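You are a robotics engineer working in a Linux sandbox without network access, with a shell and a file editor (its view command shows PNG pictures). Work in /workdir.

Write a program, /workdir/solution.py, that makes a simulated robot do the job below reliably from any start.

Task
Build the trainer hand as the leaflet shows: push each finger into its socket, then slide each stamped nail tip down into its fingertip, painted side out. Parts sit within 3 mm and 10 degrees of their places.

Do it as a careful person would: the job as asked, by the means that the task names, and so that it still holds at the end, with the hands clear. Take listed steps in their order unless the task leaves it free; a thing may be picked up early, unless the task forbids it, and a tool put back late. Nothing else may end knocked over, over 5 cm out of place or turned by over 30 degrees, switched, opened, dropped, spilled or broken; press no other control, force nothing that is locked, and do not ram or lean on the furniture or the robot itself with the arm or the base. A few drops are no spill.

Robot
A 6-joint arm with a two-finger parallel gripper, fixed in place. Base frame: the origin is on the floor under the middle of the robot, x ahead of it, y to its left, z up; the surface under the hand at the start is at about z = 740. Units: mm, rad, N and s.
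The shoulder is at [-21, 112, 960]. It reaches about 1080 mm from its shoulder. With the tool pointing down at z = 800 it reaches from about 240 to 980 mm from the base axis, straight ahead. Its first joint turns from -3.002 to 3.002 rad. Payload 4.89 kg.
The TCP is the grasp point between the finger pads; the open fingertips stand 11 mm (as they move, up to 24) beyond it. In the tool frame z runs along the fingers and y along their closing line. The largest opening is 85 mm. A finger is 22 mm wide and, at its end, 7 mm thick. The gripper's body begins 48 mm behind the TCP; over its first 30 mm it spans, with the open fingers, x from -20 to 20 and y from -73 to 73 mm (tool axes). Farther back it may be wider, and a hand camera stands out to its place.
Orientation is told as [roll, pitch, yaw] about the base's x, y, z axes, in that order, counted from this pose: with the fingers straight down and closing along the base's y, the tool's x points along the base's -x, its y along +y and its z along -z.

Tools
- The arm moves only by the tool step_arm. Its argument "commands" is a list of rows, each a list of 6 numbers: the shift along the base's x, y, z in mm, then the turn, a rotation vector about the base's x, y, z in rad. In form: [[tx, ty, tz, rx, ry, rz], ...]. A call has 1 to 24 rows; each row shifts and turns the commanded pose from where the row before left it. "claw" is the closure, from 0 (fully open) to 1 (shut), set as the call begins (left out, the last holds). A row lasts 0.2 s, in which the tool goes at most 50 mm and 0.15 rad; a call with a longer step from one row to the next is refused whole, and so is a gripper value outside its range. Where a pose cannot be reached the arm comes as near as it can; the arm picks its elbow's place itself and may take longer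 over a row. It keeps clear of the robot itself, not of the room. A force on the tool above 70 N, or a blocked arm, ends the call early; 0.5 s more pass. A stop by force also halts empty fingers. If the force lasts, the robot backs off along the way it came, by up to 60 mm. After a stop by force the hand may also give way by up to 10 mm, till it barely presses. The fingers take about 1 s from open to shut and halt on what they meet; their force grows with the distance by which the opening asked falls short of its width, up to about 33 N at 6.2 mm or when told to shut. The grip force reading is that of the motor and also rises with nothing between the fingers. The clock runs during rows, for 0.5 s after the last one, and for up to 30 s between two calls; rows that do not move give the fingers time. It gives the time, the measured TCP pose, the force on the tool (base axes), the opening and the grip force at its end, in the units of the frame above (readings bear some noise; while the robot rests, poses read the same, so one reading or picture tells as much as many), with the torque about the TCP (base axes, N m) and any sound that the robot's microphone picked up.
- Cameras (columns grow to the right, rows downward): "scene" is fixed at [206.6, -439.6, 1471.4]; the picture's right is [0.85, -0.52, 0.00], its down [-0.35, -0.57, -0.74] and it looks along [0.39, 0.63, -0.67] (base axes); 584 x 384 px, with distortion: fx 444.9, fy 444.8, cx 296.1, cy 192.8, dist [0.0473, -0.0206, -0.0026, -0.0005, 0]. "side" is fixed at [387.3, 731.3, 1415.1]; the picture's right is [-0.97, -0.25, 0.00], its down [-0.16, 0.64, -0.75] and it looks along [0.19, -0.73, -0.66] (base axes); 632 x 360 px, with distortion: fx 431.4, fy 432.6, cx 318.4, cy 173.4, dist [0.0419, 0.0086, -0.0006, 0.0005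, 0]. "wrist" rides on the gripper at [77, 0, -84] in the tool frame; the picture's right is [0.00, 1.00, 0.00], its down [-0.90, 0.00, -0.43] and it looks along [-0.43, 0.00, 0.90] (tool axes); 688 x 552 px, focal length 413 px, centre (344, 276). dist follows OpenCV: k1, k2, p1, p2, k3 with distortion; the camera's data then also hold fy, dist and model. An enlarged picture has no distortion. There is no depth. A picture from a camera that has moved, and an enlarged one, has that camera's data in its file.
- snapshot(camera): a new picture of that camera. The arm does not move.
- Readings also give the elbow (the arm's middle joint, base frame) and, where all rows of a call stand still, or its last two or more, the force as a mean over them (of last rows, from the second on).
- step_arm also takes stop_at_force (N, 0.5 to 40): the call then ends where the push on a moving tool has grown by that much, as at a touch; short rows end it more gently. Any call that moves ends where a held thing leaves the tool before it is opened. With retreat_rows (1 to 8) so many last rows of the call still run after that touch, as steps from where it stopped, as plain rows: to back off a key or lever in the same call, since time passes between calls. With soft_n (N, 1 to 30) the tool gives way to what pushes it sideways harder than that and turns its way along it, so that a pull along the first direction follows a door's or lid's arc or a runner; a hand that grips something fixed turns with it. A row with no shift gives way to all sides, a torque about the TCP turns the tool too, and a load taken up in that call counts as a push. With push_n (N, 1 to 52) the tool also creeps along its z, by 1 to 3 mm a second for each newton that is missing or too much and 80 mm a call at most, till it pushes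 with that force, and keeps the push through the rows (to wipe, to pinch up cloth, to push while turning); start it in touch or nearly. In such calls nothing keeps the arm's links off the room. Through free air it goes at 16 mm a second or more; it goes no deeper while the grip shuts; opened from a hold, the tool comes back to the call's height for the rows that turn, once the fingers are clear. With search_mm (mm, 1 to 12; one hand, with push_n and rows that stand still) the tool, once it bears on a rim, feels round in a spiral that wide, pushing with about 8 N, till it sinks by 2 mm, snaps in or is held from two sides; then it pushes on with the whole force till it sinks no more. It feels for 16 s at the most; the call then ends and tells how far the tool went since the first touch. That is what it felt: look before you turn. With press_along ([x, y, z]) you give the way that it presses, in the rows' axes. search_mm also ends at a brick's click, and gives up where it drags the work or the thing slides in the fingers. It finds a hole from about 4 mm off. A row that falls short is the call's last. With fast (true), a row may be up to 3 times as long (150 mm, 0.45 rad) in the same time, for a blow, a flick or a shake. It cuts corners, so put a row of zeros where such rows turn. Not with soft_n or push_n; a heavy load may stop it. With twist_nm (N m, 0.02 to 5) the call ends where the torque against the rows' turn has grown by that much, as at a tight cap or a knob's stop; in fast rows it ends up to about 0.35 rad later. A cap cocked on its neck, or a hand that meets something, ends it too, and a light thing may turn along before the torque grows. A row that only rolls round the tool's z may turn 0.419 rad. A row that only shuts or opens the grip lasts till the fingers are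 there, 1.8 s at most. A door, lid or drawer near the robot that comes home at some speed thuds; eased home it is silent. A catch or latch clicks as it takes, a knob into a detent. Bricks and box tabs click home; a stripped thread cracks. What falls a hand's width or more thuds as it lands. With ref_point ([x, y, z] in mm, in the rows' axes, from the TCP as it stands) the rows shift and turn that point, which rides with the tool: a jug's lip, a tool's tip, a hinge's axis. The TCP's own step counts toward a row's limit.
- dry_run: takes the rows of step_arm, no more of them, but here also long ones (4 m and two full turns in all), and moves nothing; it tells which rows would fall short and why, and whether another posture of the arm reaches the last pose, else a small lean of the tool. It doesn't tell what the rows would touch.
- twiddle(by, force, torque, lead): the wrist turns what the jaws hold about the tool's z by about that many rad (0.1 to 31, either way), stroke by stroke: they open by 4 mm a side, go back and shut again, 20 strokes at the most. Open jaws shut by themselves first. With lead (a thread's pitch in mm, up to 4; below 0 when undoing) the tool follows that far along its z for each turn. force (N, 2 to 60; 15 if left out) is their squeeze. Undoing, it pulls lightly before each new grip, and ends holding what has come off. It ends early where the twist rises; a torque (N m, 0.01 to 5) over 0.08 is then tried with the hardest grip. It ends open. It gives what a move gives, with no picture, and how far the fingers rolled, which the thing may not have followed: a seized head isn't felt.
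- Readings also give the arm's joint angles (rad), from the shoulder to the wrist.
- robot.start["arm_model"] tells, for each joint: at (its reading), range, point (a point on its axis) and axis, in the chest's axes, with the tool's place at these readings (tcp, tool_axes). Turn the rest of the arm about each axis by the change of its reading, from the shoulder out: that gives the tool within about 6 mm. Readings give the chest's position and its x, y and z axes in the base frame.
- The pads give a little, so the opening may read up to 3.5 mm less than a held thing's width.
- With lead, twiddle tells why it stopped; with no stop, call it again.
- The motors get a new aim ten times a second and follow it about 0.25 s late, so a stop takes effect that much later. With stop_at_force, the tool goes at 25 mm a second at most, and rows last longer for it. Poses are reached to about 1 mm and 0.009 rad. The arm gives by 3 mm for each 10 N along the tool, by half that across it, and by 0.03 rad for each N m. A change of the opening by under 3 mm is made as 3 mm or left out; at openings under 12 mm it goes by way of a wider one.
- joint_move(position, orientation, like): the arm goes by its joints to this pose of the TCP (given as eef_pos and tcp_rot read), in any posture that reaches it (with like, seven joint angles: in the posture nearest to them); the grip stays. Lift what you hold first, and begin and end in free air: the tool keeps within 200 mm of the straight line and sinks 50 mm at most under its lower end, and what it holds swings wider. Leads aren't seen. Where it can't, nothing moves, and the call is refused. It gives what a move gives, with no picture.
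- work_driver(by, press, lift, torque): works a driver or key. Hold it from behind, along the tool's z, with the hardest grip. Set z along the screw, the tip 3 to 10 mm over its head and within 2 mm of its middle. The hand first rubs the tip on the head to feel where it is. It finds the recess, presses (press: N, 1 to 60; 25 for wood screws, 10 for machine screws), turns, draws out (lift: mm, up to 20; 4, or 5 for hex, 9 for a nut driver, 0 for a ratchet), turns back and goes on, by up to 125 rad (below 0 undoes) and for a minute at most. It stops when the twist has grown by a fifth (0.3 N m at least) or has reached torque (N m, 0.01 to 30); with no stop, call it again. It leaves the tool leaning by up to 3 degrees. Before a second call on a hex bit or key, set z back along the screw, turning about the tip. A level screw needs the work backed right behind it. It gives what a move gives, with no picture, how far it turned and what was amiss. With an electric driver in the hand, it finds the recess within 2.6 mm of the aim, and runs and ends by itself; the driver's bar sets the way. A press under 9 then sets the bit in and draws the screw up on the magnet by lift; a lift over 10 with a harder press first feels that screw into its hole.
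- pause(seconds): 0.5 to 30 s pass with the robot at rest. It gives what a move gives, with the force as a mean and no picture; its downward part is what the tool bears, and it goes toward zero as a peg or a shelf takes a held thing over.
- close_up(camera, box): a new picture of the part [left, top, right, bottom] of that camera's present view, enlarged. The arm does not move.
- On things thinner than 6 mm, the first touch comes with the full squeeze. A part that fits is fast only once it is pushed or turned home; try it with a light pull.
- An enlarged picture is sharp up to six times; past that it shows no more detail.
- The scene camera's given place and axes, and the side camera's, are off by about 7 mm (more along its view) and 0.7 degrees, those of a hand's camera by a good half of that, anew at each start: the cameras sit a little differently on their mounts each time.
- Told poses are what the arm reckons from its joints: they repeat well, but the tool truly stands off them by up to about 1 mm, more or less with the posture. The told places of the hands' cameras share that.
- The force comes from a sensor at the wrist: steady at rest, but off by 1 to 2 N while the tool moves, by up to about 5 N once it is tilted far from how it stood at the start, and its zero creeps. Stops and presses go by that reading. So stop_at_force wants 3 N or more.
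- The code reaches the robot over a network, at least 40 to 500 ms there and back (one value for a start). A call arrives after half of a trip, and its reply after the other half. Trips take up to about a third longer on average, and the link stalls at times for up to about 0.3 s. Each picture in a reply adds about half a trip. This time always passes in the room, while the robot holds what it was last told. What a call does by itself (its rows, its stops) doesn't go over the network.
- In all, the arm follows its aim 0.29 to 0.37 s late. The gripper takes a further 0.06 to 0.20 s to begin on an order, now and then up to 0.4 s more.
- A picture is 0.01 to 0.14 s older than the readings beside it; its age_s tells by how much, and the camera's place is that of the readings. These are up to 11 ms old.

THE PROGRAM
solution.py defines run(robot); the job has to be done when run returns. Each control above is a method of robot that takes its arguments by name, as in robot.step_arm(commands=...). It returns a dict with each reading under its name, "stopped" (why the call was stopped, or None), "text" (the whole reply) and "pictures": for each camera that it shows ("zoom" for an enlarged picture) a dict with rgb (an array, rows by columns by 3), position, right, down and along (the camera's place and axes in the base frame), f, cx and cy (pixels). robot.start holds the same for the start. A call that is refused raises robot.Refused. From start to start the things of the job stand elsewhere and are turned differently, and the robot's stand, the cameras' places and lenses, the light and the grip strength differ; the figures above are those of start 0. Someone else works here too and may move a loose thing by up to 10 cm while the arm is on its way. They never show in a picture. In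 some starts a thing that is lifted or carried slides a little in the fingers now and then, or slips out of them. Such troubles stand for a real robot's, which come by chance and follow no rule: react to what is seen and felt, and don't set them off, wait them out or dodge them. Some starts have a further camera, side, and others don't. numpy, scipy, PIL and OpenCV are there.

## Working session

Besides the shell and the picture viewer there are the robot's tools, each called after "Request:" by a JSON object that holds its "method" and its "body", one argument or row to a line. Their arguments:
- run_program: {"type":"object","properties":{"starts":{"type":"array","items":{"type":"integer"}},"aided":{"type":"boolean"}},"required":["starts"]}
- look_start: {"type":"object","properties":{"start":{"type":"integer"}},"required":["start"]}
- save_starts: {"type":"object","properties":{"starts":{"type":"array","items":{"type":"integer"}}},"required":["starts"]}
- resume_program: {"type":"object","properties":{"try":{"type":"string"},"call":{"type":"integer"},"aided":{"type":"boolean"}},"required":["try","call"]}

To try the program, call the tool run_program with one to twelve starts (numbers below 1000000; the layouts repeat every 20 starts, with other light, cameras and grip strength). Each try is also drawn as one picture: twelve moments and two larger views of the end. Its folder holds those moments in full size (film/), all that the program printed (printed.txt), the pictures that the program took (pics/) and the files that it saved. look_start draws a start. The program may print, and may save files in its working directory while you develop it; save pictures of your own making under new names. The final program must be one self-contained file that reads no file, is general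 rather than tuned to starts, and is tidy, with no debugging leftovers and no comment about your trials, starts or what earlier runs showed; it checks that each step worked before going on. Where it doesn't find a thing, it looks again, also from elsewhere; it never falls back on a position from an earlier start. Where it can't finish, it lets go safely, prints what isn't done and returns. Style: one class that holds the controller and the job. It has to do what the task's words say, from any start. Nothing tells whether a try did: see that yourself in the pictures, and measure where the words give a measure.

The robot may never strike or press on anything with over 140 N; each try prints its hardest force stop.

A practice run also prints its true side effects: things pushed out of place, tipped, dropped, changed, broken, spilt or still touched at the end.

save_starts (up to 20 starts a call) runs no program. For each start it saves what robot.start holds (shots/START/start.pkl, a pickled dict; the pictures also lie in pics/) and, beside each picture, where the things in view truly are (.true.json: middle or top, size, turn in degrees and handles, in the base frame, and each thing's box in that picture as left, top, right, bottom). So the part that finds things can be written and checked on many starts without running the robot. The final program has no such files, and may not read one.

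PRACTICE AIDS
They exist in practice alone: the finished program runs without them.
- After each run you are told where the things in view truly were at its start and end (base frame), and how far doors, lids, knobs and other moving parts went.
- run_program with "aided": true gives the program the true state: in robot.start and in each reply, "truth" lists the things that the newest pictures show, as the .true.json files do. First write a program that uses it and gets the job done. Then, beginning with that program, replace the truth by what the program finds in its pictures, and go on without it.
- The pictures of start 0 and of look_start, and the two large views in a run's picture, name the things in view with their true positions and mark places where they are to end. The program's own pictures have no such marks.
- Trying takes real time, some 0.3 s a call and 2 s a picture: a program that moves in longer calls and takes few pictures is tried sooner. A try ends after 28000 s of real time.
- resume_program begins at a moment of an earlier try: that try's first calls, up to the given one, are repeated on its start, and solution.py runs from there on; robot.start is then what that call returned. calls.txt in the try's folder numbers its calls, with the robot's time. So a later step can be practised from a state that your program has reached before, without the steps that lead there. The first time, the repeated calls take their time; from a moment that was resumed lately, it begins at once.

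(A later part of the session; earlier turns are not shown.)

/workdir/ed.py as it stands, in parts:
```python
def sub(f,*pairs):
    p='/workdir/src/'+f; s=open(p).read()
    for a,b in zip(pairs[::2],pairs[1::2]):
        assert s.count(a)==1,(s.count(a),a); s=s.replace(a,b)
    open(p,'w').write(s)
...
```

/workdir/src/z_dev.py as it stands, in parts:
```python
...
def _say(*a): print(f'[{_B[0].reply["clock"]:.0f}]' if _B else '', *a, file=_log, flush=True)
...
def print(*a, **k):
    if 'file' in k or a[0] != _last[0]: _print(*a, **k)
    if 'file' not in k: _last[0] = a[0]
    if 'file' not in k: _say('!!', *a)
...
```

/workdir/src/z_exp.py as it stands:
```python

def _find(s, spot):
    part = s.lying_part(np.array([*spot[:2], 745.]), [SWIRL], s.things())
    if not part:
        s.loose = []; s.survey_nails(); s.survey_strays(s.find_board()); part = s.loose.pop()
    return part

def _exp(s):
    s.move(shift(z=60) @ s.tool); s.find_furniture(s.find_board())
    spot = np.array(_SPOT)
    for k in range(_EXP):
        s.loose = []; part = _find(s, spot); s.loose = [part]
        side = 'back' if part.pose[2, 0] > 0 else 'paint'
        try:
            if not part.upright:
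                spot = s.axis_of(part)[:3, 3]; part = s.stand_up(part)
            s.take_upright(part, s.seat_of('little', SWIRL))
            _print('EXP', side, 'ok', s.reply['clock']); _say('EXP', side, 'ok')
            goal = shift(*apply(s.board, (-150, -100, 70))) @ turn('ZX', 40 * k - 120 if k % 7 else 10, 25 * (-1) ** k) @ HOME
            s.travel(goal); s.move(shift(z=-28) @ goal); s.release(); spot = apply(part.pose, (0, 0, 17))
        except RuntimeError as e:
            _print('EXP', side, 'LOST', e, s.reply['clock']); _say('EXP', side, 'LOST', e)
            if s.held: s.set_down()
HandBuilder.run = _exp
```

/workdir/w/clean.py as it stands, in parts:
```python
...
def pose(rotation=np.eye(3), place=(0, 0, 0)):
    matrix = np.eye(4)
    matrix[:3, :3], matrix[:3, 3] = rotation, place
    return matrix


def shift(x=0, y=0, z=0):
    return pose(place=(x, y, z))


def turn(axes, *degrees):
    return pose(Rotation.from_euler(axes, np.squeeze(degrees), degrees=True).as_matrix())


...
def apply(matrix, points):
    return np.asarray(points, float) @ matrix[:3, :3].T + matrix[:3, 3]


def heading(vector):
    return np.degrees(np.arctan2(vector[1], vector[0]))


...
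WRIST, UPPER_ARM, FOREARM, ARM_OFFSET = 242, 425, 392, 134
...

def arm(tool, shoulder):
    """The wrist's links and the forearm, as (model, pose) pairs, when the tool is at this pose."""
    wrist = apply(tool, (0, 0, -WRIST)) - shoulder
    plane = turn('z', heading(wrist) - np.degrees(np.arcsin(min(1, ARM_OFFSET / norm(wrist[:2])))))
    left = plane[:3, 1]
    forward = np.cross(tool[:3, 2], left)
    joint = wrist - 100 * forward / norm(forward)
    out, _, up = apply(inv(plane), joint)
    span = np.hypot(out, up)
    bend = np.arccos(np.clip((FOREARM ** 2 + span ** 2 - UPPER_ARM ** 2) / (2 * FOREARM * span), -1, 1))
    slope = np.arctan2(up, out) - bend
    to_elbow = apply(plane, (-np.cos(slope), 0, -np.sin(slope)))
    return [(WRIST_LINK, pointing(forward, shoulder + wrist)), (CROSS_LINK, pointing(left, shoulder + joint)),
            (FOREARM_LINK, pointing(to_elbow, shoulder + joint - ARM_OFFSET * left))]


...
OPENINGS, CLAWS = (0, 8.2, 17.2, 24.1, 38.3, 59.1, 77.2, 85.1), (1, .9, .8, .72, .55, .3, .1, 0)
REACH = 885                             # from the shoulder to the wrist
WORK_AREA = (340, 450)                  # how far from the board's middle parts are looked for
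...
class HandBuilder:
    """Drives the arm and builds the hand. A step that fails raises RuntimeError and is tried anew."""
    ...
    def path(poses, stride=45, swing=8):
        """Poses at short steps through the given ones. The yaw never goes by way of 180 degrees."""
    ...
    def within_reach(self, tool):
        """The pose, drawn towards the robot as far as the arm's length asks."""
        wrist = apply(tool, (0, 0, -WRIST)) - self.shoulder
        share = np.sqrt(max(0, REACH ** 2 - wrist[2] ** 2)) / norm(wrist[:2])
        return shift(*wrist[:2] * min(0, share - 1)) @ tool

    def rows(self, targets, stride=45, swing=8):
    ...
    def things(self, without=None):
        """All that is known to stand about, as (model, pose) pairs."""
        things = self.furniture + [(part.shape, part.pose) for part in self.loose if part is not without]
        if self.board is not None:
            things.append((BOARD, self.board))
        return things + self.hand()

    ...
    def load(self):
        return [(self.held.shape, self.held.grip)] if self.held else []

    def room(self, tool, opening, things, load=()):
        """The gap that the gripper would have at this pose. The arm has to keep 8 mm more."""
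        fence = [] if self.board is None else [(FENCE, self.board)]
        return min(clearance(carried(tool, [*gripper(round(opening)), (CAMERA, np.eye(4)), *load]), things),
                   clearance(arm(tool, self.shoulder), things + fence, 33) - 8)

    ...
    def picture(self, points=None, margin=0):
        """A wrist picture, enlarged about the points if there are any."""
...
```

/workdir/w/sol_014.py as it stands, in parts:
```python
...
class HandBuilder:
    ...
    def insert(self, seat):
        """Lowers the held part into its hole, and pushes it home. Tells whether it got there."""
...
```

```bash
cd /workdir; ls runs | tail -15; cat runs/040_start52015/printed.txt | head -20; tail -25 runs/040_start52015/calls.txt | cut -c1-400; cat build.py; cat src/z_dev.py; cat src/z_drop.py
```

```text
039_start1025
039_start1026
039_start1027
040_start52008
040_start52009
040_start52010
040_start52011
040_start52012
040_start52013
040_start52014
040_start52015
040_start730001
040_start730006
040_start730017
040_start730019
Setback: the arm did not get there (None)
Setback: the arm did not get there (None)
Setback: the arm did not get there (None)
Setback: the arm did not get there (None)
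Setback: the arm did not get there (None)
Setback: the arm did not get there (None)
Setback: the arm did not get there (None)
Setback: the arm did not get there (None)
Setback: the arm did not get there (None)
Not done: the thumb (thumb)
Not done: the long finger (middle)
Not done: the medium finger (ring)
Not done: the little finger (little)
Not done: the blue swirl nail tip (index)
Not done: the teal penguin nail tip (thumb)
Not done: the blue swirl nail tip (middle)
Not done: the white snowflake nail tip (ring)
Not done: the blue swirl nail tip (little)
35 65.5 s step_arm
36 66.8 s step_arm
37 68.0 s step_arm
38 72.7 s step_arm
39 75.0 s step_arm
40 76.4 s step_arm
41 77.5 s step_arm
42 78.9 s step_arm
43 79.0 s close_up
44 83.3 s step_arm
45 83.4 s close_up
46 85.3 s dry_run
47 85.5 s dry_run
48 85.7 s dry_run
49 85.9 s dry_run
50 88.2 s step_arm
51 89.2 s step_arm
52 90.2 s step_arm
53 91.3 s step_arm
54 92.3 s step_arm
55 93.3 s step_arm
56 94.3 s step_arm
57 95.4 s step_arm
58 96.4 s step_arm
59 97.5 s step_arm
import sys
s=open('/workdir/src/a_geo.py').read()+open('/workdir/src/b_job.py').read()
open('/workdir/w/clean.py','w').write(s)
if 'final' not in sys.argv:
    s+='\n_SEED = 0; _MOST = 9; _STATE = None\n'
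    for a in sys.argv[1:]:
        if '=' in a: s+='_'+a+'\n'
        else:
            import replay; h=replay.begin(a); s+='_STATE = '+repr([x.tolist() for x in (h.correction,h.board,h.palm)])+'\n'
    s+=open('/workdir/src/z_dev.py').read()
    if any(a.startswith('EXP=') for a in sys.argv): s+=open('/workdir/src/z_exp.py').read()
    if any(a.startswith('PN=') for a in sys.argv): s+=open('/workdir/src/z_drop.py').read()
open('/workdir/solution.py','w').write(s); compile(s,'solution.py','exec')


# ======== development only ========
import pickle as _pk, time as _t, sys as _sys
_log = open('log.txt', 'w'); _views = []; _t0 = _t.time(); _B = []
np.set_printoptions(precision=2, suppress=True, linewidth=200)
def _say(*a): print(f'[{_B[0].reply["clock"]:.0f}]' if _B else '', *a, file=_log, flush=True)
_mv = make_view
def make_view(picture, correction, opening, tint=(0, 0)):
    v = _mv(picture, correction, opening, tint); v.id = len(_views); _views.append(v); v.rgb = picture['rgb']; v.marks = {}
    _pk.dump(dict(picture, opening=opening, m=untwist(correction), tint=tuple(tint), rgb=cv2.imencode('.png', picture['rgb'])[1]), open(f'v{v.id:03d}.pkl', 'wb'))
    _say('picture', v.id, _sys._getframe(2).f_code.co_name, v.tool[:3, 3])
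    for old in _views[:-12]:
        if hasattr(old, 'lab') and old.id not in _keep: _flush(old); del old.lab, old.red, old.yellow, old.light, old.rgb
    return v
_keep = set()
def _flush(v):
    im = v.rgb[:, :, ::-1].copy()
    for uv, ok in v.marks.values():
        for a, b in uv: cv2.circle(im, (int(a * 16), int(b * 16)), 12, (0, 255, 0) if ok else (0, 0, 255), -1, cv2.LINE_AA, 4)
    cv2.imwrite(f'o{v.id:03d}.jpg', im)
_best = best
def best(fits):
    r = _best(fits)
    if r.match > .3 and _sys._getframe(1).f_code.co_name not in ('standing_finger', 'find_palm'): _say('   best', _sys._getframe(1).f_code.co_name, getattr(getattr(r, 'shape', 0), 'name', ''), r.pose[:3, 3], round(float(r.match), 2))
    return r
_fe = fit_edges
def fit_edges(items, placing, spread, reaches):
    r = _fe(items, placing, spread, reaches)
    f = _sys._getframe(1)
    while f.f_code.co_name in ('fit_pose', '<genexpr>', 'fit', 'best'):
        many = many or f.f_code.co_name == '<genexpr>' if 'many' in dir() else f.f_code.co_name == '<genexpr>'
        f = f.f_back
    who = f.f_code.co_name
    if 'many' in dir() and many or who == 'fit_in_hole': return r
    _say('   fit', who, getattr(items[0][1], 'name', ''), sorted({i[0].id for i in items}), r.values * np.where(np.array(spread) < .19, 57.3, 1) if who != 'check_grip' else r.values * [1, 1, 1, 57.3, 57.3, 57.3], round(float(r.match), 2), round(max(-999, float(r.support))))
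    for k, ((v, sh, bl), M) in enumerate(zip(items, placing(r.values)) if who != 'check_grip' else []):
        P = edge_points(v, sh, M, bl)[0]
        v.marks[who, k, len(v.marks) if who.startswith(('stand', 'survey')) else 0] = project(v, apply(M, P))[::2], r.match > GOOD
    return r
def _wrap(name, after):
    old = getattr(HandBuilder, name)
    def new(self, *a, **k):
        r = old(self, *a, **k); after(self, r, *a, **k); return r
    setattr(HandBuilder, name, new)
_wrap('feel', lambda s, r, way, strides, force: _say('   feel', force, s.reply['stopped'], s.tool[:3, 3], s.reply['wrist_force'], s.opening, 'foot', (s.tool @ s.held.grip)[:3, 3] if s.held else ''))
_wrap('grasp', lambda s, r, part, tool, width: _say('grasped', part.shape.name, s.opening, round(width, 1), (inv(tool) @ s.tool)[:3, 3]))
_wrap('plan_sweep', lambda s, r, part: _say('sweep', r[0][:3, 3], r[0][:3, 2], r[0][:3, 1], r[1][:3, 3]))
_wrap('push_home', lambda s, r, seat: _say('pushed', s.off_seat(seat)))
_wrap('enter', lambda s, r, seat, depth, least=5: _say('insert', r, seat[:3, 3], (s.tool @ s.held.grip)[:3, 3] - seat[:3, 3]))
_st = HandBuilder.note
def _note(s, reply):
    _st(s, reply)
    if 'push' in str(reply.get('text'))[:300] or 'sweep' in (_sys._getframe(2).f_code.co_name, _sys._getframe(3).f_code.co_name if _sys._getframe(2).f_back else ''): _say('   text', s.tool[:3, 3], reply.get('wrist_force'), str(reply.get('text'))[:200].replace('\n', ' '))
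    if reply.get('stopped') and 'changed by as much' not in reply['stopped']: _say('STOP', reply['stopped'][:90], s.tool[:3, 3], s.opening, reply['wrist_force'])
HandBuilder.note = _note
_cg = HandBuilder.check_grip
def _check(s, view):
    g = s.held.grip; _keep.discard(-1)
    try: _cg(s, view)
    finally:
        P = shift(z=fingertip(s.opening) - 8); d = untwist(inv(P) @ s.held.grip @ inv(g) @ P) * [1, 1, 1, 57.3, 57.3, 57.3]
        _say('   grip', 'SLID' if norm(d) > 2.5 else '', d)
        view.marks['grip'] = project(view, apply(inv(view.pose) @ view.tool @ s.held.grip, edge_points(view, s.held.shape, inv(view.pose) @ view.tool @ s.held.grip, carried(inv(view.pose), view.hand))[0]))[::2], True
HandBuilder.check_grip = _check
_wrap('find_board', lambda s, r: _keep.add(r.id))
_wrap('recover', lambda s, r: _say('survey', s.board[:3, 3], round(s.board_yaw(), 1), s.palm[:3, 3], round(heading(s.palm[:, 0]), 1), [(p.shape.name[:6], apply(inv(s.board) @ p.pose, (0, 0, p.shape.waist)).round().tolist(), round(heading(p.pose[:, 2])), round(np.degrees(np.arcsin(p.pose[2, 2]))), round(p.pose[2, 0], 1).item()) for p in s.loose if p.pose[2, 2] < .99], 'missing', [k.name[:6] for k in s.missing(FINGERS + NAILS)]))
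_wrap('fit_part', lambda s, r, place, shape: _say('== DONE', place, shape.name))
_print = print; _last = ['']
def print(*a, **k):
    if 'file' in k or a[0] != _last[0]: _print(*a, **k)
    if 'file' not in k: _last[0] = a[0]
    if 'file' not in k: _say('!!', *a)
def run(robot):
    if 'arm_model' not in robot.start:
        robot.start = dict(robot.step_arm(commands=[[0] * 6]), arm_model={'point': [[60, 0, 0]]})
    b = HandBuilder(robot); _B.append(b)
    if _STATE:
        b.correction, b.board, b.palm = map(np.array, _STATE); b.calibrated = True
        for place, shape in JOB[:_SEED]: b.seated[place, shape.nail] = shape, inv(b.palm) @ b.seat_of(place, shape)
    try: b.run()
    finally:
        for v in _views:
            if hasattr(v, 'rgb'): _flush(v)
        _print('clock', b.reply['clock'], 'real', round(_t.time() - _t0), 'cpu', round(_t.process_time()), 'pictures', len(_views))

_rng = np.random.default_rng(); _dropped = set(); _plan = {}
_step0 = HandBuilder.step
def _step(s, rows, **o):
    part = s.held
    if part and 'claw' not in o:
        if not hasattr(part, 'fate'):
            key = s.undone()[0][0], part.shape.nail
            part.fate = None
            if key not in _dropped and len(_dropped) < _MOST and _rng.random() < (_PN if part.shape.nail else _PF):
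                part.fate = _rng.choice([0, 1, 2, 3], p=[.4, .4, .1, .1]); part.key = key
        if part.fate is not None:
            part.fate -= 1
            if part.fate < 0:
                _dropped.add(part.key); part.fate = None
                moving = max(1, len(rows) - 2); k = int(_rng.integers(0, moving)) if moving > 1 else 1
                _step0(s, rows[:k], **o)
                s.held = None; at = (s.tool @ part.grip)[:3, 3]
                _step0(s, rows[k:k + 2] + [REST], claw=float(np.interp(s.opening + 9, OPENINGS, CLAWS)))
                _step0(s, [REST], claw=1.)
                _say('!! DROP', part.shape.name, apply(inv(s.board), at)); _print('DROP', part.shape.name[:6], apply(inv(s.board), at).round())
                raise RuntimeError('slip')
    return _step0(s, rows, **o)
HandBuilder.step = _step
```

```bash
cd /workdir; python build.py; ls runs/040_start52015 runs/040_start52015/film runs/040_start52015/pics; cat at.sh lg.sh
```

```text
runs/040_start52015:
calls.txt
film
film.png
pics
printed.txt
solution.py

runs/040_start52015/film:
00_0s.png
01_10s.png
02_22s.png
03_29s.png
04_42s.png
05_47s.png
06_61s.png
07_67s.png
08_79s.png
09_85s.png
10_96s.png
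11_98s.png

runs/040_start52015/pics:
000_scene.json
000_scene.png
000_side.json
000_side.png
000_wrist.json
000_wrist.png
003_wrist.json
003_wrist.png
006_zoom.json
006_zoom.png
010_zoom.json
010_zoom.png
013_zoom.json
013_zoom.png
016_zoom.json
016_zoom.png
019_zoom.json
019_zoom.png
021_zoom.json
021_zoom.png
024_zoom.json
024_zoom.png
026_zoom.json
026_zoom.png
029_zoom.json
029_zoom.png
033_zoom.json
033_zoom.png
042_zoom.json
042_zoom.png
055_zoom.json
055_zoom.png
057_zoom.json
057_zoom.png
#!/bin/bash
# at.sh run time -> the last call up to that time
awk -v t=$2 '$2<=t+0.5{n=$0} END{print n}' runs/$1/calls.txt
#!/bin/bash
# lg.sh run_start from_time to_time width lines
awk -v a=${2:-0} -v b=${3:-99999} '{t=substr($1,2)+0; if(t>=a&&t<=b)print}' runs/$1/log.txt | grep -v "survey_nails\|measure_palm\|standing_finger\|fit_in_hole\|board_in\|find_palm\|check_hand\|standing_nail\|picture.*look\|fit check_grip" | sed 's/the force on the tool changed by as much as was asked; the commanded pose now lies on the row.s line, as far along as the tool got/F/' | cut -c1-${4:-200} | head -${5:-40}
```

Request:
{"method": "run_program", "body": {
  "starts": [52015]
}}

```text
start 52015: the program ran to its end; ended at 98 s after 59 calls; force stops 0; side effects: none; picture: runs/041_start52015/film.png
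truly, at the start (base frame, mm): trainer long finger middle [625.0, 364.0, 798.0], turned -76.0 degrees; trainer thumb middle [670.0, 335.0, 758.0], turned -155.0 degrees; trainer medium finger middle [625.0, 280.0, 791.0], turned -112.0 degrees; trainer little finger middle [625.0, 238.0, 784.0], turned -82.0 degrees; trainer medium finger middle [625.0, 196.0, 791.0], turned -65.0 degrees; blue swirl nail tip middle [623.0, -31.0, 765.0], turned -90.0 degrees; white snowflake nail tip middle [623.0, -73.0, 765.0], turned -90.0 degrees; blue swirl nail tip middle [623.0, -115.0, 765.0], turned -90.0 degrees; teal penguin nail tip middle [623.0, -157.0, 765.0], turned -90.0 degrees; blue swirl nail tip middle [623.0, -199.0, 765.0], turned -90.0 degrees; trainer palm middle [645.0, 81.0, 798.0], turned -90.0 degrees; blue parts board middle [645.0, 80.0, 752.0], turned -90.0 degrees
truly, at the end (base frame, mm): trainer long finger middle [625.0, 364.0, 798.0], turned -76.0 degrees; trainer thumb middle [670.0, 335.0, 758.0], turned -155.0 degrees; trainer medium finger middle [625.0, 280.0, 791.0], turned -112.0 degrees; trainer little finger middle [625.0, 238.0, 784.0], turned -82.0 degrees; trainer medium finger middle [645.0, 114.0, 875.0], turned -90.0 degrees; blue swirl nail tip middle [623.0, -31.0, 765.0], turned -90.0 degrees; white snowflake nail tip middle [623.0, -73.0, 765.0], turned -90.0 degrees; blue swirl nail tip middle [623.0, -115.0, 765.0], turned -90.0 degrees; teal penguin nail tip middle [623.0, -157.0, 765.0], turned -90.0 degrees; blue swirl nail tip middle [623.0, -199.0, 765.0], turned -90.0 degrees; trainer palm middle [645.0, 81.0, 798.0], turned -90.0 degrees; blue parts board middle [645.0, 80.0, 752.0], turned -90.0 degrees
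Setback: the arm did not get there (None)
Not done: the thumb (thumb)
Not done: the long finger (middle)
Not done: the medium finger (ring)
Not done: the little finger (little)
Not done: the blue swirl nail tip (index)
Not done: the teal penguin nail tip (thumb)
Not done: the blue swirl nail tip (middle)
Not done: the white snowflake nail tip (ring)
Not done: the blue swirl nail tip (little)
clock 97.9 real 101 cpu 10 pictures 14
```

```bash
cd /workdir; tail -22 runs/041_start52015/log.txt | cut -c1-300
```

```text
[79]    fit fit_part medium finger [12] [ 0.02  0.04 -0.67  0.02 -0.01] 0.34 -18
[84] picture 13 look [ 591.72   88.38 1029.1 ]
[84]    best fit_in_hole medium finger [645.51 114.57 831.56] 0.56
[84] == DONE index medium finger
[89] !! Setback: the arm did not get there (None)
[90] !! Setback: the arm did not get there (None)
[91] !! Setback: the arm did not get there (None)
[92] !! Setback: the arm did not get there (None)
[93] !! Setback: the arm did not get there (None)
[94] !! Setback: the arm did not get there (None)
[95] !! Setback: the arm did not get there (None)
[96] !! Setback: the arm did not get there (None)
[97] !! Setback: the arm did not get there (None)
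[98] !! Not done: the thumb (thumb)
[98] !! Not done: the long finger (middle)
[98] !! Not done: the medium finger (ring)
[98] !! Not done: the little finger (little)
[98] !! Not done: the blue swirl nail tip (index)
[98] !! Not done: the teal penguin nail tip (thumb)
[98] !! Not done: the blue swirl nail tip (middle)
[98] !! Not done: the white snowflake nail tip (ring)
[98] !! Not done: the blue swirl nail tip (little)
```

View /workdir/runs/041_start52015/film.png

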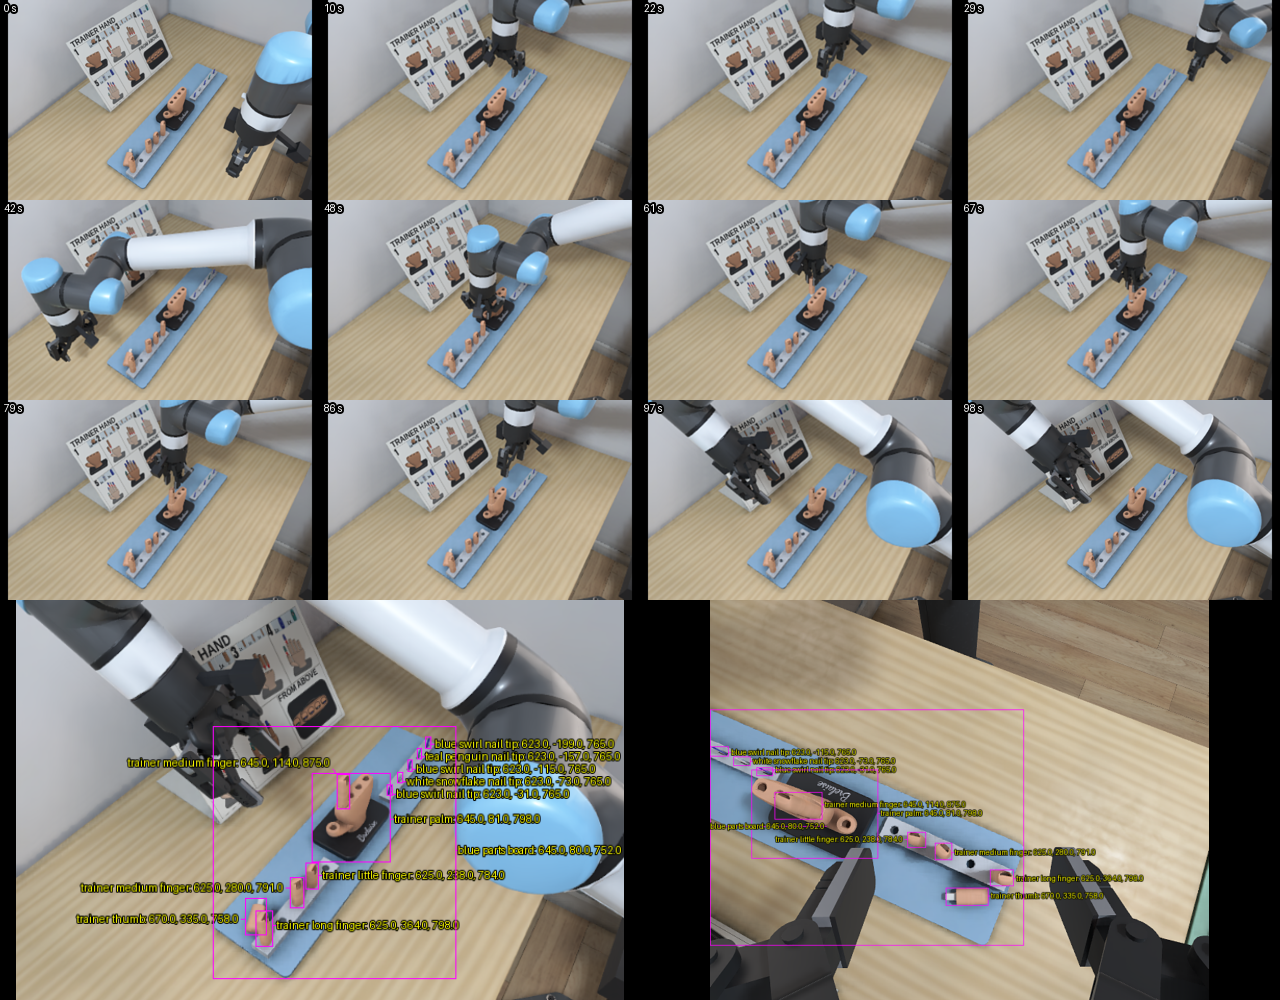

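```bash
cd /workdir; cp solution.py w/dev_saved.py; cat > solution.py <<'E'
import numpy as np
def run(robot):
    print(robot.start.get('text')[:1500])
    print({k:v for k,v in robot.start.items() if k not in('text','pictures','arm_model')})
    for rows in ([[0,0,20,0,0,0]]*2, [[-20,0,0,0,0,0]]*2):
        r=robot.dry_run(commands=rows); print('DRY', r['text'][:600])
        r=robot.step_arm(commands=rows)
        print(r['text'][:1200]); print(list(r.keys()))
E
```

```text
(no output)
```

Request:
{"method": "resume_program", "body": {
  "try": "041_start52015",
  "call": 50
}}

```text
start 52015: the program ran to its end; ended at 91 s after 4 calls; force stops 0; side effects: none; picture: runs/042_start52015/film.png
truly, at the start (base frame, mm): trainer long finger middle [625.0, 364.0, 798.0], turned -76.0 degrees; trainer thumb middle [670.0, 335.0, 758.0], turned -155.0 degrees; trainer medium finger middle [625.0, 280.0, 791.0], turned -112.0 degrees; trainer little finger middle [625.0, 238.0, 784.0], turned -82.0 degrees; trainer medium finger middle [625.0, 196.0, 791.0], turned -65.0 degrees; blue swirl nail tip middle [623.0, -31.0, 765.0], turned -90.0 degrees; white snowflake nail tip middle [623.0, -73.0, 765.0], turned -90.0 degrees; blue swirl nail tip middle [623.0, -115.0, 765.0], turned -90.0 degrees; teal penguin nail tip middle [623.0, -157.0, 765.0], turned -90.0 degrees; blue swirl nail tip middle [623.0, -199.0, 765.0], turned -90.0 degrees; trainer palm middle [645.0, 81.0, 798.0], turned -90.0 degrees; blue parts board middle [645.0, 80.0, 752.0], turned -90.0 degrees
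truly, at the end (base frame, mm): trainer long finger middle [625.0, 364.0, 798.0], turned -76.0 degrees; trainer thumb middle [670.0, 335.0, 758.0], turned -155.0 degrees; trainer medium finger middle [625.0, 280.0, 791.0], turned -112.0 degrees; trainer little finger middle [625.0, 238.0, 784.0], turned -82.0 degrees; trainer medium finger middle [645.0, 114.0, 875.0], turned -90.0 degrees; blue swirl nail tip middle [623.0, -31.0, 765.0], turned -90.0 degrees; white snowflake nail tip middle [623.0, -73.0, 765.0], turned -90.0 degrees; blue swirl nail tip middle [623.0, -115.0, 765.0], turned -90.0 degrees; teal penguin nail tip middle [623.0, -157.0, 765.0], turned -90.0 degrees; blue swirl nail tip middle [623.0, -199.0, 765.0], turned -90.0 degrees; trainer palm middle [645.0, 81.0, 798.0], turned -90.0 degrees; blue parts board middle [645.0, 80.0, 752.0], turned -90.0 degrees
out the tool's z of: [3.142, -2.967]
chest position: [0.1, 0.1, 960.0]
chest axes: [[1.0, 0.0001, 0.0], [-0.0001, 1.0, 0.0], [0.0, 0.0, 1.0]]
{'stopped': None, 'clock': 88.6, 'eef_pos': [666.0, 326.9, 1029.2], 'tcp_rot': [-0.009, 0.676, 0.414], 'wrist_force': [-0.3, -1.5, 1.0], 'ft_torque': [0.18, -0.08, -0.13], 'opening': 73.3, 'grasp_force': 0.1, 'joint angles': [0.321, 1.115, 0.0, 0.106, 0.552, 1.637, -0.072], 'elbow': [420.0, 127.9, 1147.0], 'out of reach, approached as far as the arm can': 'row 6 (row 6: joint 3 at its end (1 is at the shoulder); short by 6.0 mm and 0.017 rad)', "joints allow a turn about the tool's z of": [3.142, -2.967], 'chest position': [0.1, 0.1, 960.0], 'chest axes': [[1.0, 0.0001, 0.0], [-0.0001, 1.0, 0.0], [0.0, 0.0, 1.0]]}
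DRY would fall short: row 1, 2 (row 1: joint 3 at its end (1 is at the shoulder); short by 16.0 mm and 0.0 rad; no clear posture reaches the last pose from here; it does with the tool turned by [0.419, -0.227, -0.227] rad about the base axes)
clock: 89.8
eef_pos: [665.4, 326.0, 1033.1]
tcp_rot: [-0.007, 0.676, 0.414]
wrist_force: [-0.9, -1.0, 0.3]
ft_torque: [0.1, -0.09, -0.08]
opening: 73.3
grasp_force: 0.1
joint angles: [0.321, 1.134, 0.0, 0.058, 0.52, 1.635, -0.072]
elbow: [422.9, 127.8, 1139.0]
out of reach, approached as far as the arm can: row 1 (row 1: joint 3 at its end (1 is at the shoulder); short by 16.0 mm and 0.0 rad)
joints allow a turn about the tool's z of: [3.142, -2.967]
chest position: [0.1, 0.1, 960.0]
chest axes: [[1.0, 0.0, 0.0], [0.0, 1.0, 0.0], [0.0, 0.0, 1.0]]
['stopped', 'text', 'clock', 'eef_pos', 'tcp_rot', 'wrist_force', 'ft_torque', 'opening', 'grasp_force', 'joint angles', 'elbow', 'out of reach, approached as far as the arm can', "joints allow a turn about the tool's z of", 'chest position', 'chest axes', 'pictures']
DRY every row is in reach
clock: 91.2
eef_pos: [624.4, 326.0, 1033.3]
tcp_rot: [-0.009, 0.677, 0.414]
wrist_force: [-0.3, -1.1, 0.6]
ft_torque: [0.13, -0.06, -0.1]
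opening: 73.3
grasp_force: 0.2
joint angles: [0.337, 0.871, 0.0, 0.571, 0.766, 1.627, -0.059]
elbow: [364.0, 114.0, 1234.0]
joints allow a turn about the tool's z of: [2.967, -2.967]
chest position: [0.0, 0.1, 960.0]
chest axes: [[1.0, 0.0, 0.0001], [0.0, 1.0, 0.0], [-0.0001, 0.0, 1.0]]
['stopped', 'text', 'clock', 'eef_pos', 'tcp_rot', 'wrist_force', 'ft_torque', 'opening', 'grasp_force', 'joint angles', 'elbow', "joints allow a turn about the tool's z of", 'chest position', 'chest axes', 'pictures']
```

```bash
cd /workdir; cat > w/e1.py <<'E'
import sys; sys.path.insert(0,'/workdir')
from ed import *
sub('a_geo.py', '''def arm(tool, shoulder):
    """The wrist's links and the forearm, as (model, pose) pairs, when the tool is at this pose."""
    wrist = apply(tool, (0, 0, -WRIST)) - shoulder
    plane = turn('z', heading(wrist) - np.degrees(np.arcsin(min(1, ARM_OFFSET / norm(wrist[:2])))))
    left = plane[:3, 1]
    forward = np.cross(tool[:3, 2], left)
    joint = wrist - 100 * forward / norm(forward)
    out, _, up = apply(inv(plane), joint)
''', '''def wrist_joints(tool, shoulder):
    """The turn of the arm's upright plane, and the wrist's last and middle joint counted from the shoulder."""
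    wrist = apply(tool, (0, 0, -WRIST)) - shoulder
    plane = turn('z', heading(wrist) - np.degrees(np.arcsin(min(1, ARM_OFFSET / norm(wrist[:2])))))
    forward = np.cross(tool[:3, 2], plane[:3, 1])
    return plane, wrist, wrist - 100 * forward / norm(forward)


def arm(tool, shoulder):
    """The wrist's links and the forearm, as (model, pose) pairs, when the tool is at this pose."""
    plane, wrist, joint = wrist_joints(tool, shoulder)
    left, forward = plane[:3, 1], wrist - joint
    out, _, up = apply(inv(plane), joint)
''')
sub('b_job.py', '''        wrist = apply(tool, (0, 0, -WRIST)) - self.shoulder
        share = np.sqrt(max(0, REACH ** 2 - wrist[2] ** 2)) / norm(wrist[:2])
        return shift(*wrist[:2] * min(0, share - 1)) @ tool
''', '''        plane, _, joint = wrist_joints(tool, self.shoulder)
        out, _, up = apply(inv(plane), joint)
        return shift(*plane[:3, 0] * min(0, np.sqrt(max(0, REACH ** 2 - up ** 2)) - out)) @ tool
''', '''REACH = 885                             # from the shoulder to the wrist''', '''REACH = 795                             # from the shoulder to the forearm's end''')
E
cat ed.py; python w/e1.py; python build.py; python - <<'E'
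import sys,pickle; sys.path.insert(0,'/workdir/w')
import clean as c, numpy as np
from scipy.spatial.transform import Rotation
import glob
st=pickle.load(open('/workdir/shots/15/start.pkl','rb'))
print(st['arm_model']['point'][:2], st['chest position'])
for n in range(20):
    try:
        s=pickle.load(open(f'/workdir/shots/{n}/start.pkl','rb')); print(n, np.add(s['chest position'], s['arm_model']['point'][0]), end='; ')
    except Exception as e: print(n,e)
sh=np.add(st['chest position'], st['arm_model']['point'][0])
for p,r,j in [([666.0, 326.9, 1029.2],[-0.009, 0.676, 0.414],.106),([624.4, 326.0, 1033.3],[-0.009, 0.677, 0.414],.571)]:
    T=c.pose(Rotation.from_euler('xyz',r).as_matrix(),p)@c.HOME
    pl,w,jt=c.wrist_joints(T,sh); o,_,u=c.apply(np.linalg.inv(pl),jt); print(np.hypot(o,u), np.sqrt(425**2+392**2+2*425*392*np.cos(j)))
E
```

```text
def sub(f,*pairs):
    p='/workdir/src/'+f; s=open(p).read()
    for a,b in zip(pairs[::2],pairs[1::2]):
        assert s.count(a)==1,(s.count(a),a); s=s.replace(a,b)
    open(p,'w').write(s)
def between(f,a,b,new):
    p='/workdir/src/'+f; s=open(p).read(); i=s.index(a); j=s.index(b,i+1) if b else len(s); open(p,'w').write(s[:i]+new+s[j:])
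[[60.0, 0.0, 0.0], [57.0, 138.0, 0.0]] [-0.0, -0.1, 960.0]
0 [ 60.    0.  959.9]; 1 [ 59.9   0.  960. ]; 2 [ 60.    0.  960.1]; 3 [6.010e+01 1.000e-01 9.599e+02]; 4 [ 60.1   0.  960.1]; 5 [ 60.   0. 960.]; 6 [6.0e+01 2.0e-01 9.6e+02]; 7 [ 60.1   0.  960. ]; 8 [ 59.8   0.  960. ]; 9 [ 59.9   0.  960.2]; 10 [5.990e+01 1.000e-01 9.601e+02]; 11 [5.990e+01 1.000e-01 9.601e+02]; 12 [ 6.000e+01 -1.000e-01  9.599e+02]; 13 [ 60.2   0.  960.2]; 14 [6.03e+01 1.00e-01 9.60e+02]; 15 [ 6.0e+01 -1.0e-01  9.6e+02]; 16 [ 59.8   0.  959.9]; 17 [ 59.9   0.  960. ]; 18 [ 60.   0. 960.]; 19 [6.000e+01 1.000e-01 9.602e+02]; 816.288567292782 815.8546650491855
783.8431923126669 783.9837111156753
```

Request:
{"method": "run_program", "body": {
  "starts": [52015,52010,730019]
}}

```text
start 52015: the program ran to its end; ended at 582 s after 288 calls; force stops 0; side effects: none; picture: runs/043_start52015/film.png
truly, at the start (base frame, mm): trainer long finger middle [625.0, 364.0, 798.0], turned -76.0 degrees; trainer thumb middle [670.0, 335.0, 758.0], turned -155.0 degrees; trainer medium finger middle [625.0, 280.0, 791.0], turned -112.0 degrees; trainer little finger middle [625.0, 238.0, 784.0], turned -82.0 degrees; trainer medium finger middle [625.0, 196.0, 791.0], turned -65.0 degrees; blue swirl nail tip middle [623.0, -31.0, 765.0], turned -90.0 degrees; white snowflake nail tip middle [623.0, -73.0, 765.0], turned -90.0 degrees; blue swirl nail tip middle [623.0, -115.0, 765.0], turned -90.0 degrees; teal penguin nail tip middle [623.0, -157.0, 765.0], turned -90.0 degrees; blue swirl nail tip middle [623.0, -199.0, 765.0], turned -90.0 degrees; trainer palm middle [645.0, 81.0, 798.0], turned -90.0 degrees; blue parts board middle [645.0, 80.0, 752.0],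 turned -90.0 degrees
truly, at the end (base frame, mm): trainer long finger middle [645.0, 88.0, 882.0], turned -90.0 degrees; trainer thumb middle [645.0, 144.0, 829.0], turned -90.0 degrees; trainer medium finger middle [645.0, 63.0, 875.0], turned -90.0 degrees; trainer little finger middle [645.0, 37.0, 868.0], turned -90.0 degrees; trainer medium finger middle [645.0, 114.0, 875.0], turned -90.0 degrees; blue swirl nail tip middle [639.0, 114.0, 920.0], turned -90.0 degrees; white snowflake nail tip middle [639.0, 62.0, 920.0], turned -90.0 degrees; blue swirl nail tip middle [640.0, 88.0, 934.0], turned -90.0 degrees; teal penguin nail tip middle [640.0, 144.0, 862.0], turned -90.0 degrees; blue swirl nail tip middle [640.0, 36.0, 906.0], turned -90.0 degrees; trainer palm middle [645.0, 81.0, 798.0], turned -90.0 degrees; blue parts board middle [645.0, 80.0, 752.0], turned -90.0 degrees
clock 581.9 real 755 cpu 27 pictures 50

start 52010: the program ran to its end; ended at 508 s after 266 calls; force stops 0; side effects: none; picture: runs/043_start52010/film.png
truly, at the start (base frame, mm): trainer long finger middle [575.0, 364.0, 798.0], turned -76.0 degrees; trainer thumb middle [655.0, 324.0, 758.0], turned 160.0 degrees; trainer medium finger middle [575.0, 280.0, 791.0], turned -112.0 degrees; trainer little finger middle [575.0, 238.0, 784.0], turned -82.0 degrees; trainer medium finger middle [575.0, 196.0, 791.0], turned -65.0 degrees; blue swirl nail tip middle [573.0, -31.0, 765.0], turned -90.0 degrees; white snowflake nail tip middle [573.0, -73.0, 765.0], turned -90.0 degrees; blue swirl nail tip middle [573.0, -115.0, 765.0], turned -90.0 degrees; teal penguin nail tip middle [573.0, -157.0, 765.0], turned -90.0 degrees; blue swirl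 nail tip middle [573.0, -199.0, 765.0], turned -90.0 degrees; trainer palm middle [595.0, 81.0, 798.0], turned -90.0 degrees; blue parts board middle [595.0, 80.0, 752.0], turned -90.0 degrees
truly, at the end (base frame, mm): trainer long finger middle [596.0, 88.0, 882.0], turned -90.0 degrees; trainer thumb middle [595.0, 144.0, 829.0], turned -90.0 degrees; trainer medium finger middle [595.0, 62.0, 875.0], turned -90.0 degrees; trainer little finger middle [596.0, 36.0, 868.0], turned -90.0 degrees; trainer medium finger middle [596.0, 113.0, 875.0], turned -90.0 degrees; blue swirl nail tip middle [591.0, 113.0, 920.0], turned -90.0 degrees; white snowflake nail tip middle [590.0, 61.0, 920.0], turned -90.0 degrees; blue swirl nail tip middle [590.0, 87.0, 934.0], turned -90.0 degrees; teal penguin nail tip middle [590.0, 144.0, 862.0], turned -89.0 degrees; blue swirl nail tip middle [590.0, 37.0, 906.0], turned -90.0 degrees; trainer palm middle [595.0, 81.0, 798.0], turned -90.0 degrees; blue parts board middle [595.0, 80.0, 752.0], turned -90.0 degrees
clock 507.8 real 684 cpu 24 pictures 46

start 730019: the program ran to its end; ended at 580 s after 290 calls; force stops 0; side effects: none; picture: runs/043_start730019/film.png
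truly, at the start (base frame, mm): trainer long finger middle [575.0, 264.0, 798.0], turned -76.0 degrees; trainer thumb middle [516.0, 96.0, 758.0], turned 160.0 degrees; trainer medium finger middle [575.0, 180.0, 791.0], turned -112.0 degrees; trainer little finger middle [575.0, 138.0, 784.0], turned -82.0 degrees; trainer medium finger middle [575.0, 96.0, 791.0], turned -65.0 degrees; blue swirl nail tip middle [573.0, -131.0, 765.0], turned -90.0 degrees; white snowflake nail tip middle [573.0, -173.0, 765.0], turned -90.0 degrees; blue swirl nail tip middle [573.0, -215.0, 765.0], turned -90.0 degrees; teal penguin nail tip middle [573.0, -257.0, 765.0], turned -90.0 degrees; blue swirl nail tip middle [573.0, -299.0, 765.0], turned -90.0 degrees
truly, at the end (base frame, mm): trainer long finger middle [595.0, -12.0, 882.0], turned -90.0 degrees; trainer thumb middle [595.0, 44.0, 829.0], turned -90.0 degrees; trainer medium finger middle [596.0, -38.0, 875.0], turned -90.0 degrees; trainer little finger middle [596.0, -63.0, 868.0], turned -90.0 degrees; trainer medium finger middle [595.0, 14.0, 875.0], turned -90.0 degrees; blue swirl nail tip middle [590.0, 14.0, 920.0], turned -90.0 degrees; white snowflake nail tip middle [590.0, -38.0, 920.0], turned -90.0 degrees; blue swirl nail tip middle [590.0, -12.0, 934.0], turned -90.0 degrees; teal penguin nail tip middle [590.0, 44.0, 862.0], turned -90.0 degrees; blue swirl nail tip middle [590.0, -63.0, 906.0], turned -90.0 degrees; trainer palm middle [595.0, -19.0, 798.0], turned -90.0 degrees; blue parts board middle [595.0, -20.0, 752.0], turned -90.0 degrees
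clock 580.3 real 763 cpu 25 pictures 50
```

```bash
cd /workdir; cat runs/040_start52010/printed.txt; tail -150 runs/040_start52010/calls.txt | awk '{printf "%s:%s:%s ", $1,$2,substr($4,1,4)} END{print ""}'; ls runs/040_start52010/film
```

```text
Setback: the white snowflake nail tip slipped out of the jaws
Setback: something is in the way
Setback: something is in the way
Setback: something is in the way
Setback: something is in the way
Setback: the white snowflake nail tip is not where it was put
Setback: something is in the way
Setback: something is in the way
Not done: the white snowflake nail tip (ring)
226:439.5:step 227:440.8:step 228:441.8:step 229:443.1:step 230:445.5:step 231:447.2:step 232:450.9:step 233:451.1:snap 234:453.2:step 235:453.3:clos 236:457.6:step 237:457.8:clos 238:464.4:step 239:464.5:clos 240:466.4:step 241:466.5:clos 242:474.3:dry_ 243:478.3:step 244:482.1:step 245:483.7:step 246:485.8:step 247:489.8:step 248:489.9:snap 249:492.1:step 250:492.2:clos 251:496.6:step 252:496.6:clos 253:503.5:step 254:503.7:clos 255:505.7:step 256:505.8:clos 257:513.7:dry_ 258:517.7:step 259:521.6:step 260:523.1:step 261:525.2:step 262:529.2:step 263:529.3:snap 264:531.5:step 265:531.6:clos 266:535.9:step 267:536.0:clos 268:542.8:step 269:542.9:clos 270:544.8:step 271:544.9:clos 272:552.4:dry_ 273:556.5:step 274:560.4:step 275:561.9:step 276:564.0:step 277:568.0:step 278:568.1:snap 279:570.2:step 280:570.3:clos 281:574.6:step 282:574.7:clos 283:581.4:step 284:581.5:clos 285:583.5:step 286:583.7:clos 287:591.3:dry_ 288:595.3:step 289:599.1:step 290:600.6:step 291:602.8:step 292:606.7:step 293:606.8:snap 294:608.9:step 295:609.0:clos 296:613.3:step 297:613.4:clos 298:620.2:step 299:620.3:clos 300:622.3:step 301:622.5:clos 302:629.0:dry_ 303:632.8:step 304:638.5:step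 305:642.5:step 306:644.6:step 307:645.9:step 308:649.4:step 309:650.7:step 310:655.1:step 311:655.2:clos 312:657.4:step 313:659.1:step 314:659.3:snap 315:661.4:step 316:661.5:clos 317:665.8:step 318:665.9:clos 319:672.9:step 320:673.0:clos 321:675.5:step 322:675.7:clos 323:683.9:dry_ 324:688.6:step 325:690.8:step 326:692.1:step 327:694.5:step 328:699.3:step 329:699.4:snap 330:701.7:step 331:701.8:clos 332:706.2:step 333:706.3:clos 334:713.0:step 335:713.1:clos 336:715.7:step 337:715.8:clos 338:722.9:dry_ 339:727.6:step 340:729.8:step 341:731.2:step 342:733.5:step 343:738.3:step 344:738.4:snap 345:740.6:step 346:740.7:clos 347:745.2:step 348:745.3:clos 349:752.0:step 350:752.1:clos 351:754.7:step 352:754.8:clos 353:758.6:step 354:762.4:step 355:762.5:clos 356:763.9:step 357:766.1:step 358:767.5:step 359:768.4:step 360:769.7:step 361:772.9:step 362:773.0:clos 363:775.4:step 364:776.6:step 365:777.7:step 366:778.9:step 367:782.9:step 368:785.1:step 369:786.2:step 370:787.1:step 371:788.5:step 372:788.6:clos 373:792.6:step 374:792.8:clos 375:795.1:step 
00_0s.png
01_28s.png
02_65s.png
03_96s.png
04_143s.png
05_185s.png
06_263s.png
07_329s.png
08_451s.png
09_560s.png
10_730s.png
11_795s.png
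```

View /workdir/runs/040_start52010/film.png

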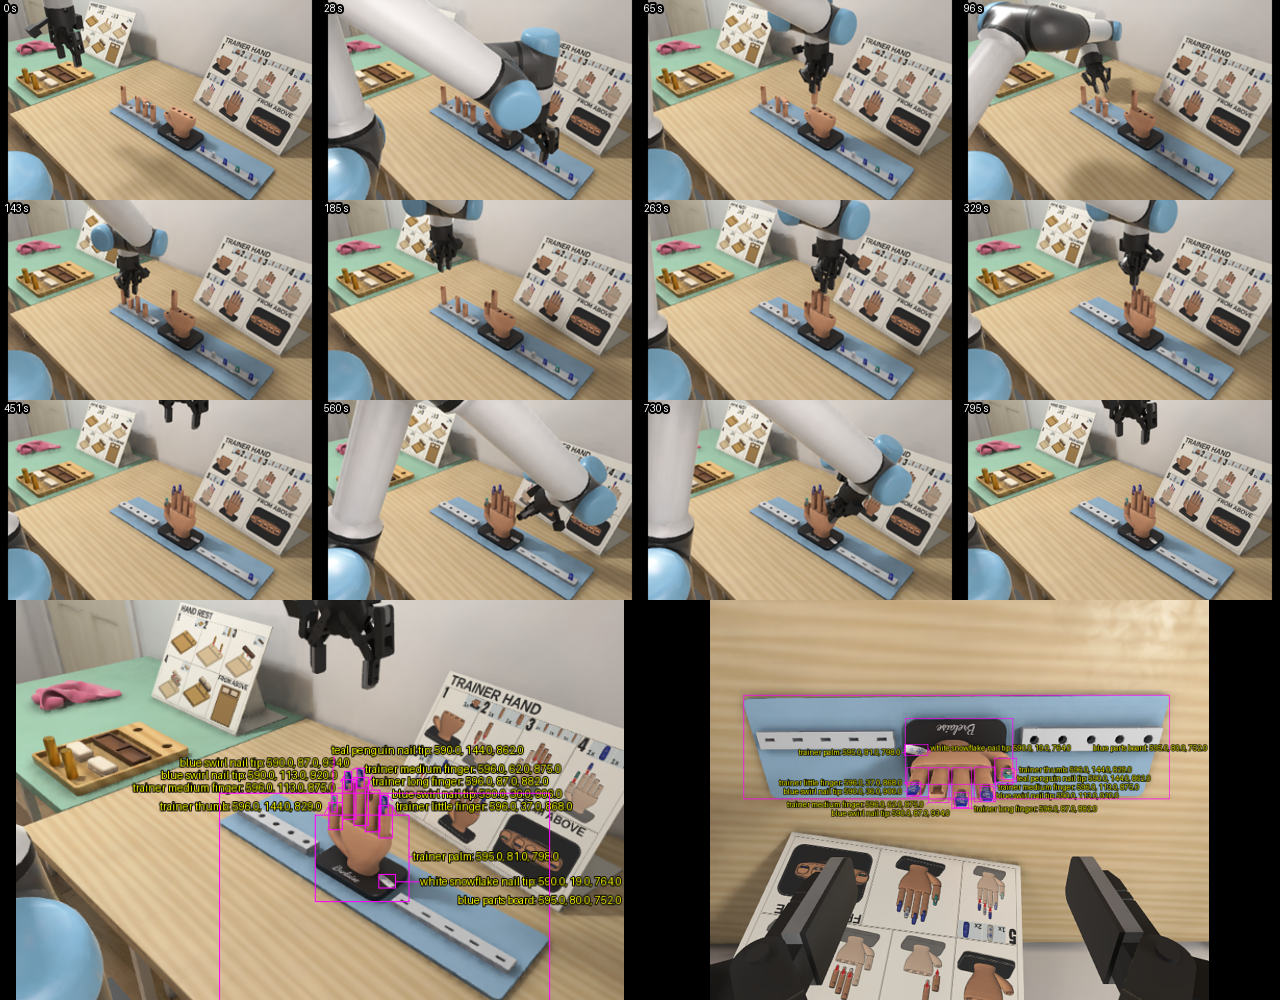

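```bash
cd /workdir; cat >> src/z_dev.py <<'E'
_stp = HandBuilder.step
def _step1(s, rows, **o):
    r = _stp(s, rows, **o)
    if r and _sys._getframe(1).f_code.co_name in ('ease', '_step') and o.get('stop_at_force') == 9:
        _say('EASE STOP', s.tool[:3, 3], s.tool[:3, 2], s.tool[:3, 0], s.opening, s.reply['wrist_force'], s.reply['ft_torque'], s.reply['joint angles'], 'room', s.room(s.tool, s.opening, s.things()))
        s.picture(); 
        for cam in ('scene', 'side'):
            try: cv2.imwrite(f'stop{s.reply["clock"]:.0f}_{cam}.png', s.robot.snapshot(camera=cam)['pictures'][cam]['rgb'][:, :, ::-1])
            except Exception as e: pass
        if _MOST == 0: raise SystemExit
    return r
HandBuilder.step = _step1
E
python build.py SEED=0 MOST=0; grep -n "_MOST" solution.py | head -3
```

```text
1592:_SEED = 0; _MOST = 9; _STATE = None
1594:_MOST=0
1689:        if _MOST == 0: raise SystemExit
```

Request:
{"method": "resume_program", "body": {
  "try": "040_start52010",
  "call": 231
}}

```text
start 52010: the program ran to its end; ended at 563 s after 60 calls; force stops 0; side effects: none; picture: runs/044_start52010/film.png
truly, at the start (base frame, mm): trainer long finger middle [575.0, 364.0, 798.0], turned -76.0 degrees; trainer thumb middle [655.0, 324.0, 758.0], turned 160.0 degrees; trainer medium finger middle [575.0, 280.0, 791.0], turned -112.0 degrees; trainer little finger middle [575.0, 238.0, 784.0], turned -82.0 degrees; trainer medium finger middle [575.0, 196.0, 791.0], turned -65.0 degrees; blue swirl nail tip middle [573.0, -31.0, 765.0], turned -90.0 degrees; white snowflake nail tip middle [573.0, -73.0, 765.0], turned -90.0 degrees; blue swirl nail tip middle [573.0, -115.0, 765.0], turned -90.0 degrees; teal penguin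 nail tip middle [573.0, -157.0, 765.0], turned -90.0 degrees; blue swirl nail tip middle [573.0, -199.0, 765.0], turned -90.0 degrees; trainer palm middle [595.0, 81.0, 798.0], turned -90.0 degrees; blue parts board middle [595.0, 80.0, 752.0], turned -90.0 degrees
truly, at the end (base frame, mm): trainer long finger middle [596.0, 87.0, 882.0], turned -90.0 degrees; trainer thumb middle [596.0, 144.0, 829.0], turned -90.0 degrees; trainer medium finger middle [596.0, 62.0, 875.0], turned -90.0 degrees; trainer little finger middle [596.0, 37.0, 868.0], turned -90.0 degrees; trainer medium finger middle [596.0, 113.0, 875.0], turned -90.0 degrees; blue swirl nail tip middle [590.0, 113.0, 920.0], turned -90.0 degrees; white snowflake nail tip middle [599.0, 17.0, 764.0], turned 1.0 degrees; blue swirl nail tip middle [590.0, 87.0, 934.0], turned -90.0 degrees; teal penguin nail tip middle [590.0, 143.0, 862.0], turned -90.0 degrees; blue swirl nail tip middle [573.0, -199.0, 765.0], turned -90.0 degrees
Setback: the wrist camera cannot be calibrated
Setback: the arm did not get there (None)
Not done: the medium finger (index)
Not done: the thumb (thumb)
Not done: the long finger (middle)
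Not done: the medium finger (ring)
Not done: the little finger (little)
Not done: the blue swirl nail tip (index)
Not done: the teal penguin nail tip (thumb)
Not done: the blue swirl nail tip (middle)
Not done: the white snowflake nail tip (ring)
Not done: the blue swirl nail tip (little)
clock 562.5 real 675 cpu 3 pictures 15
```

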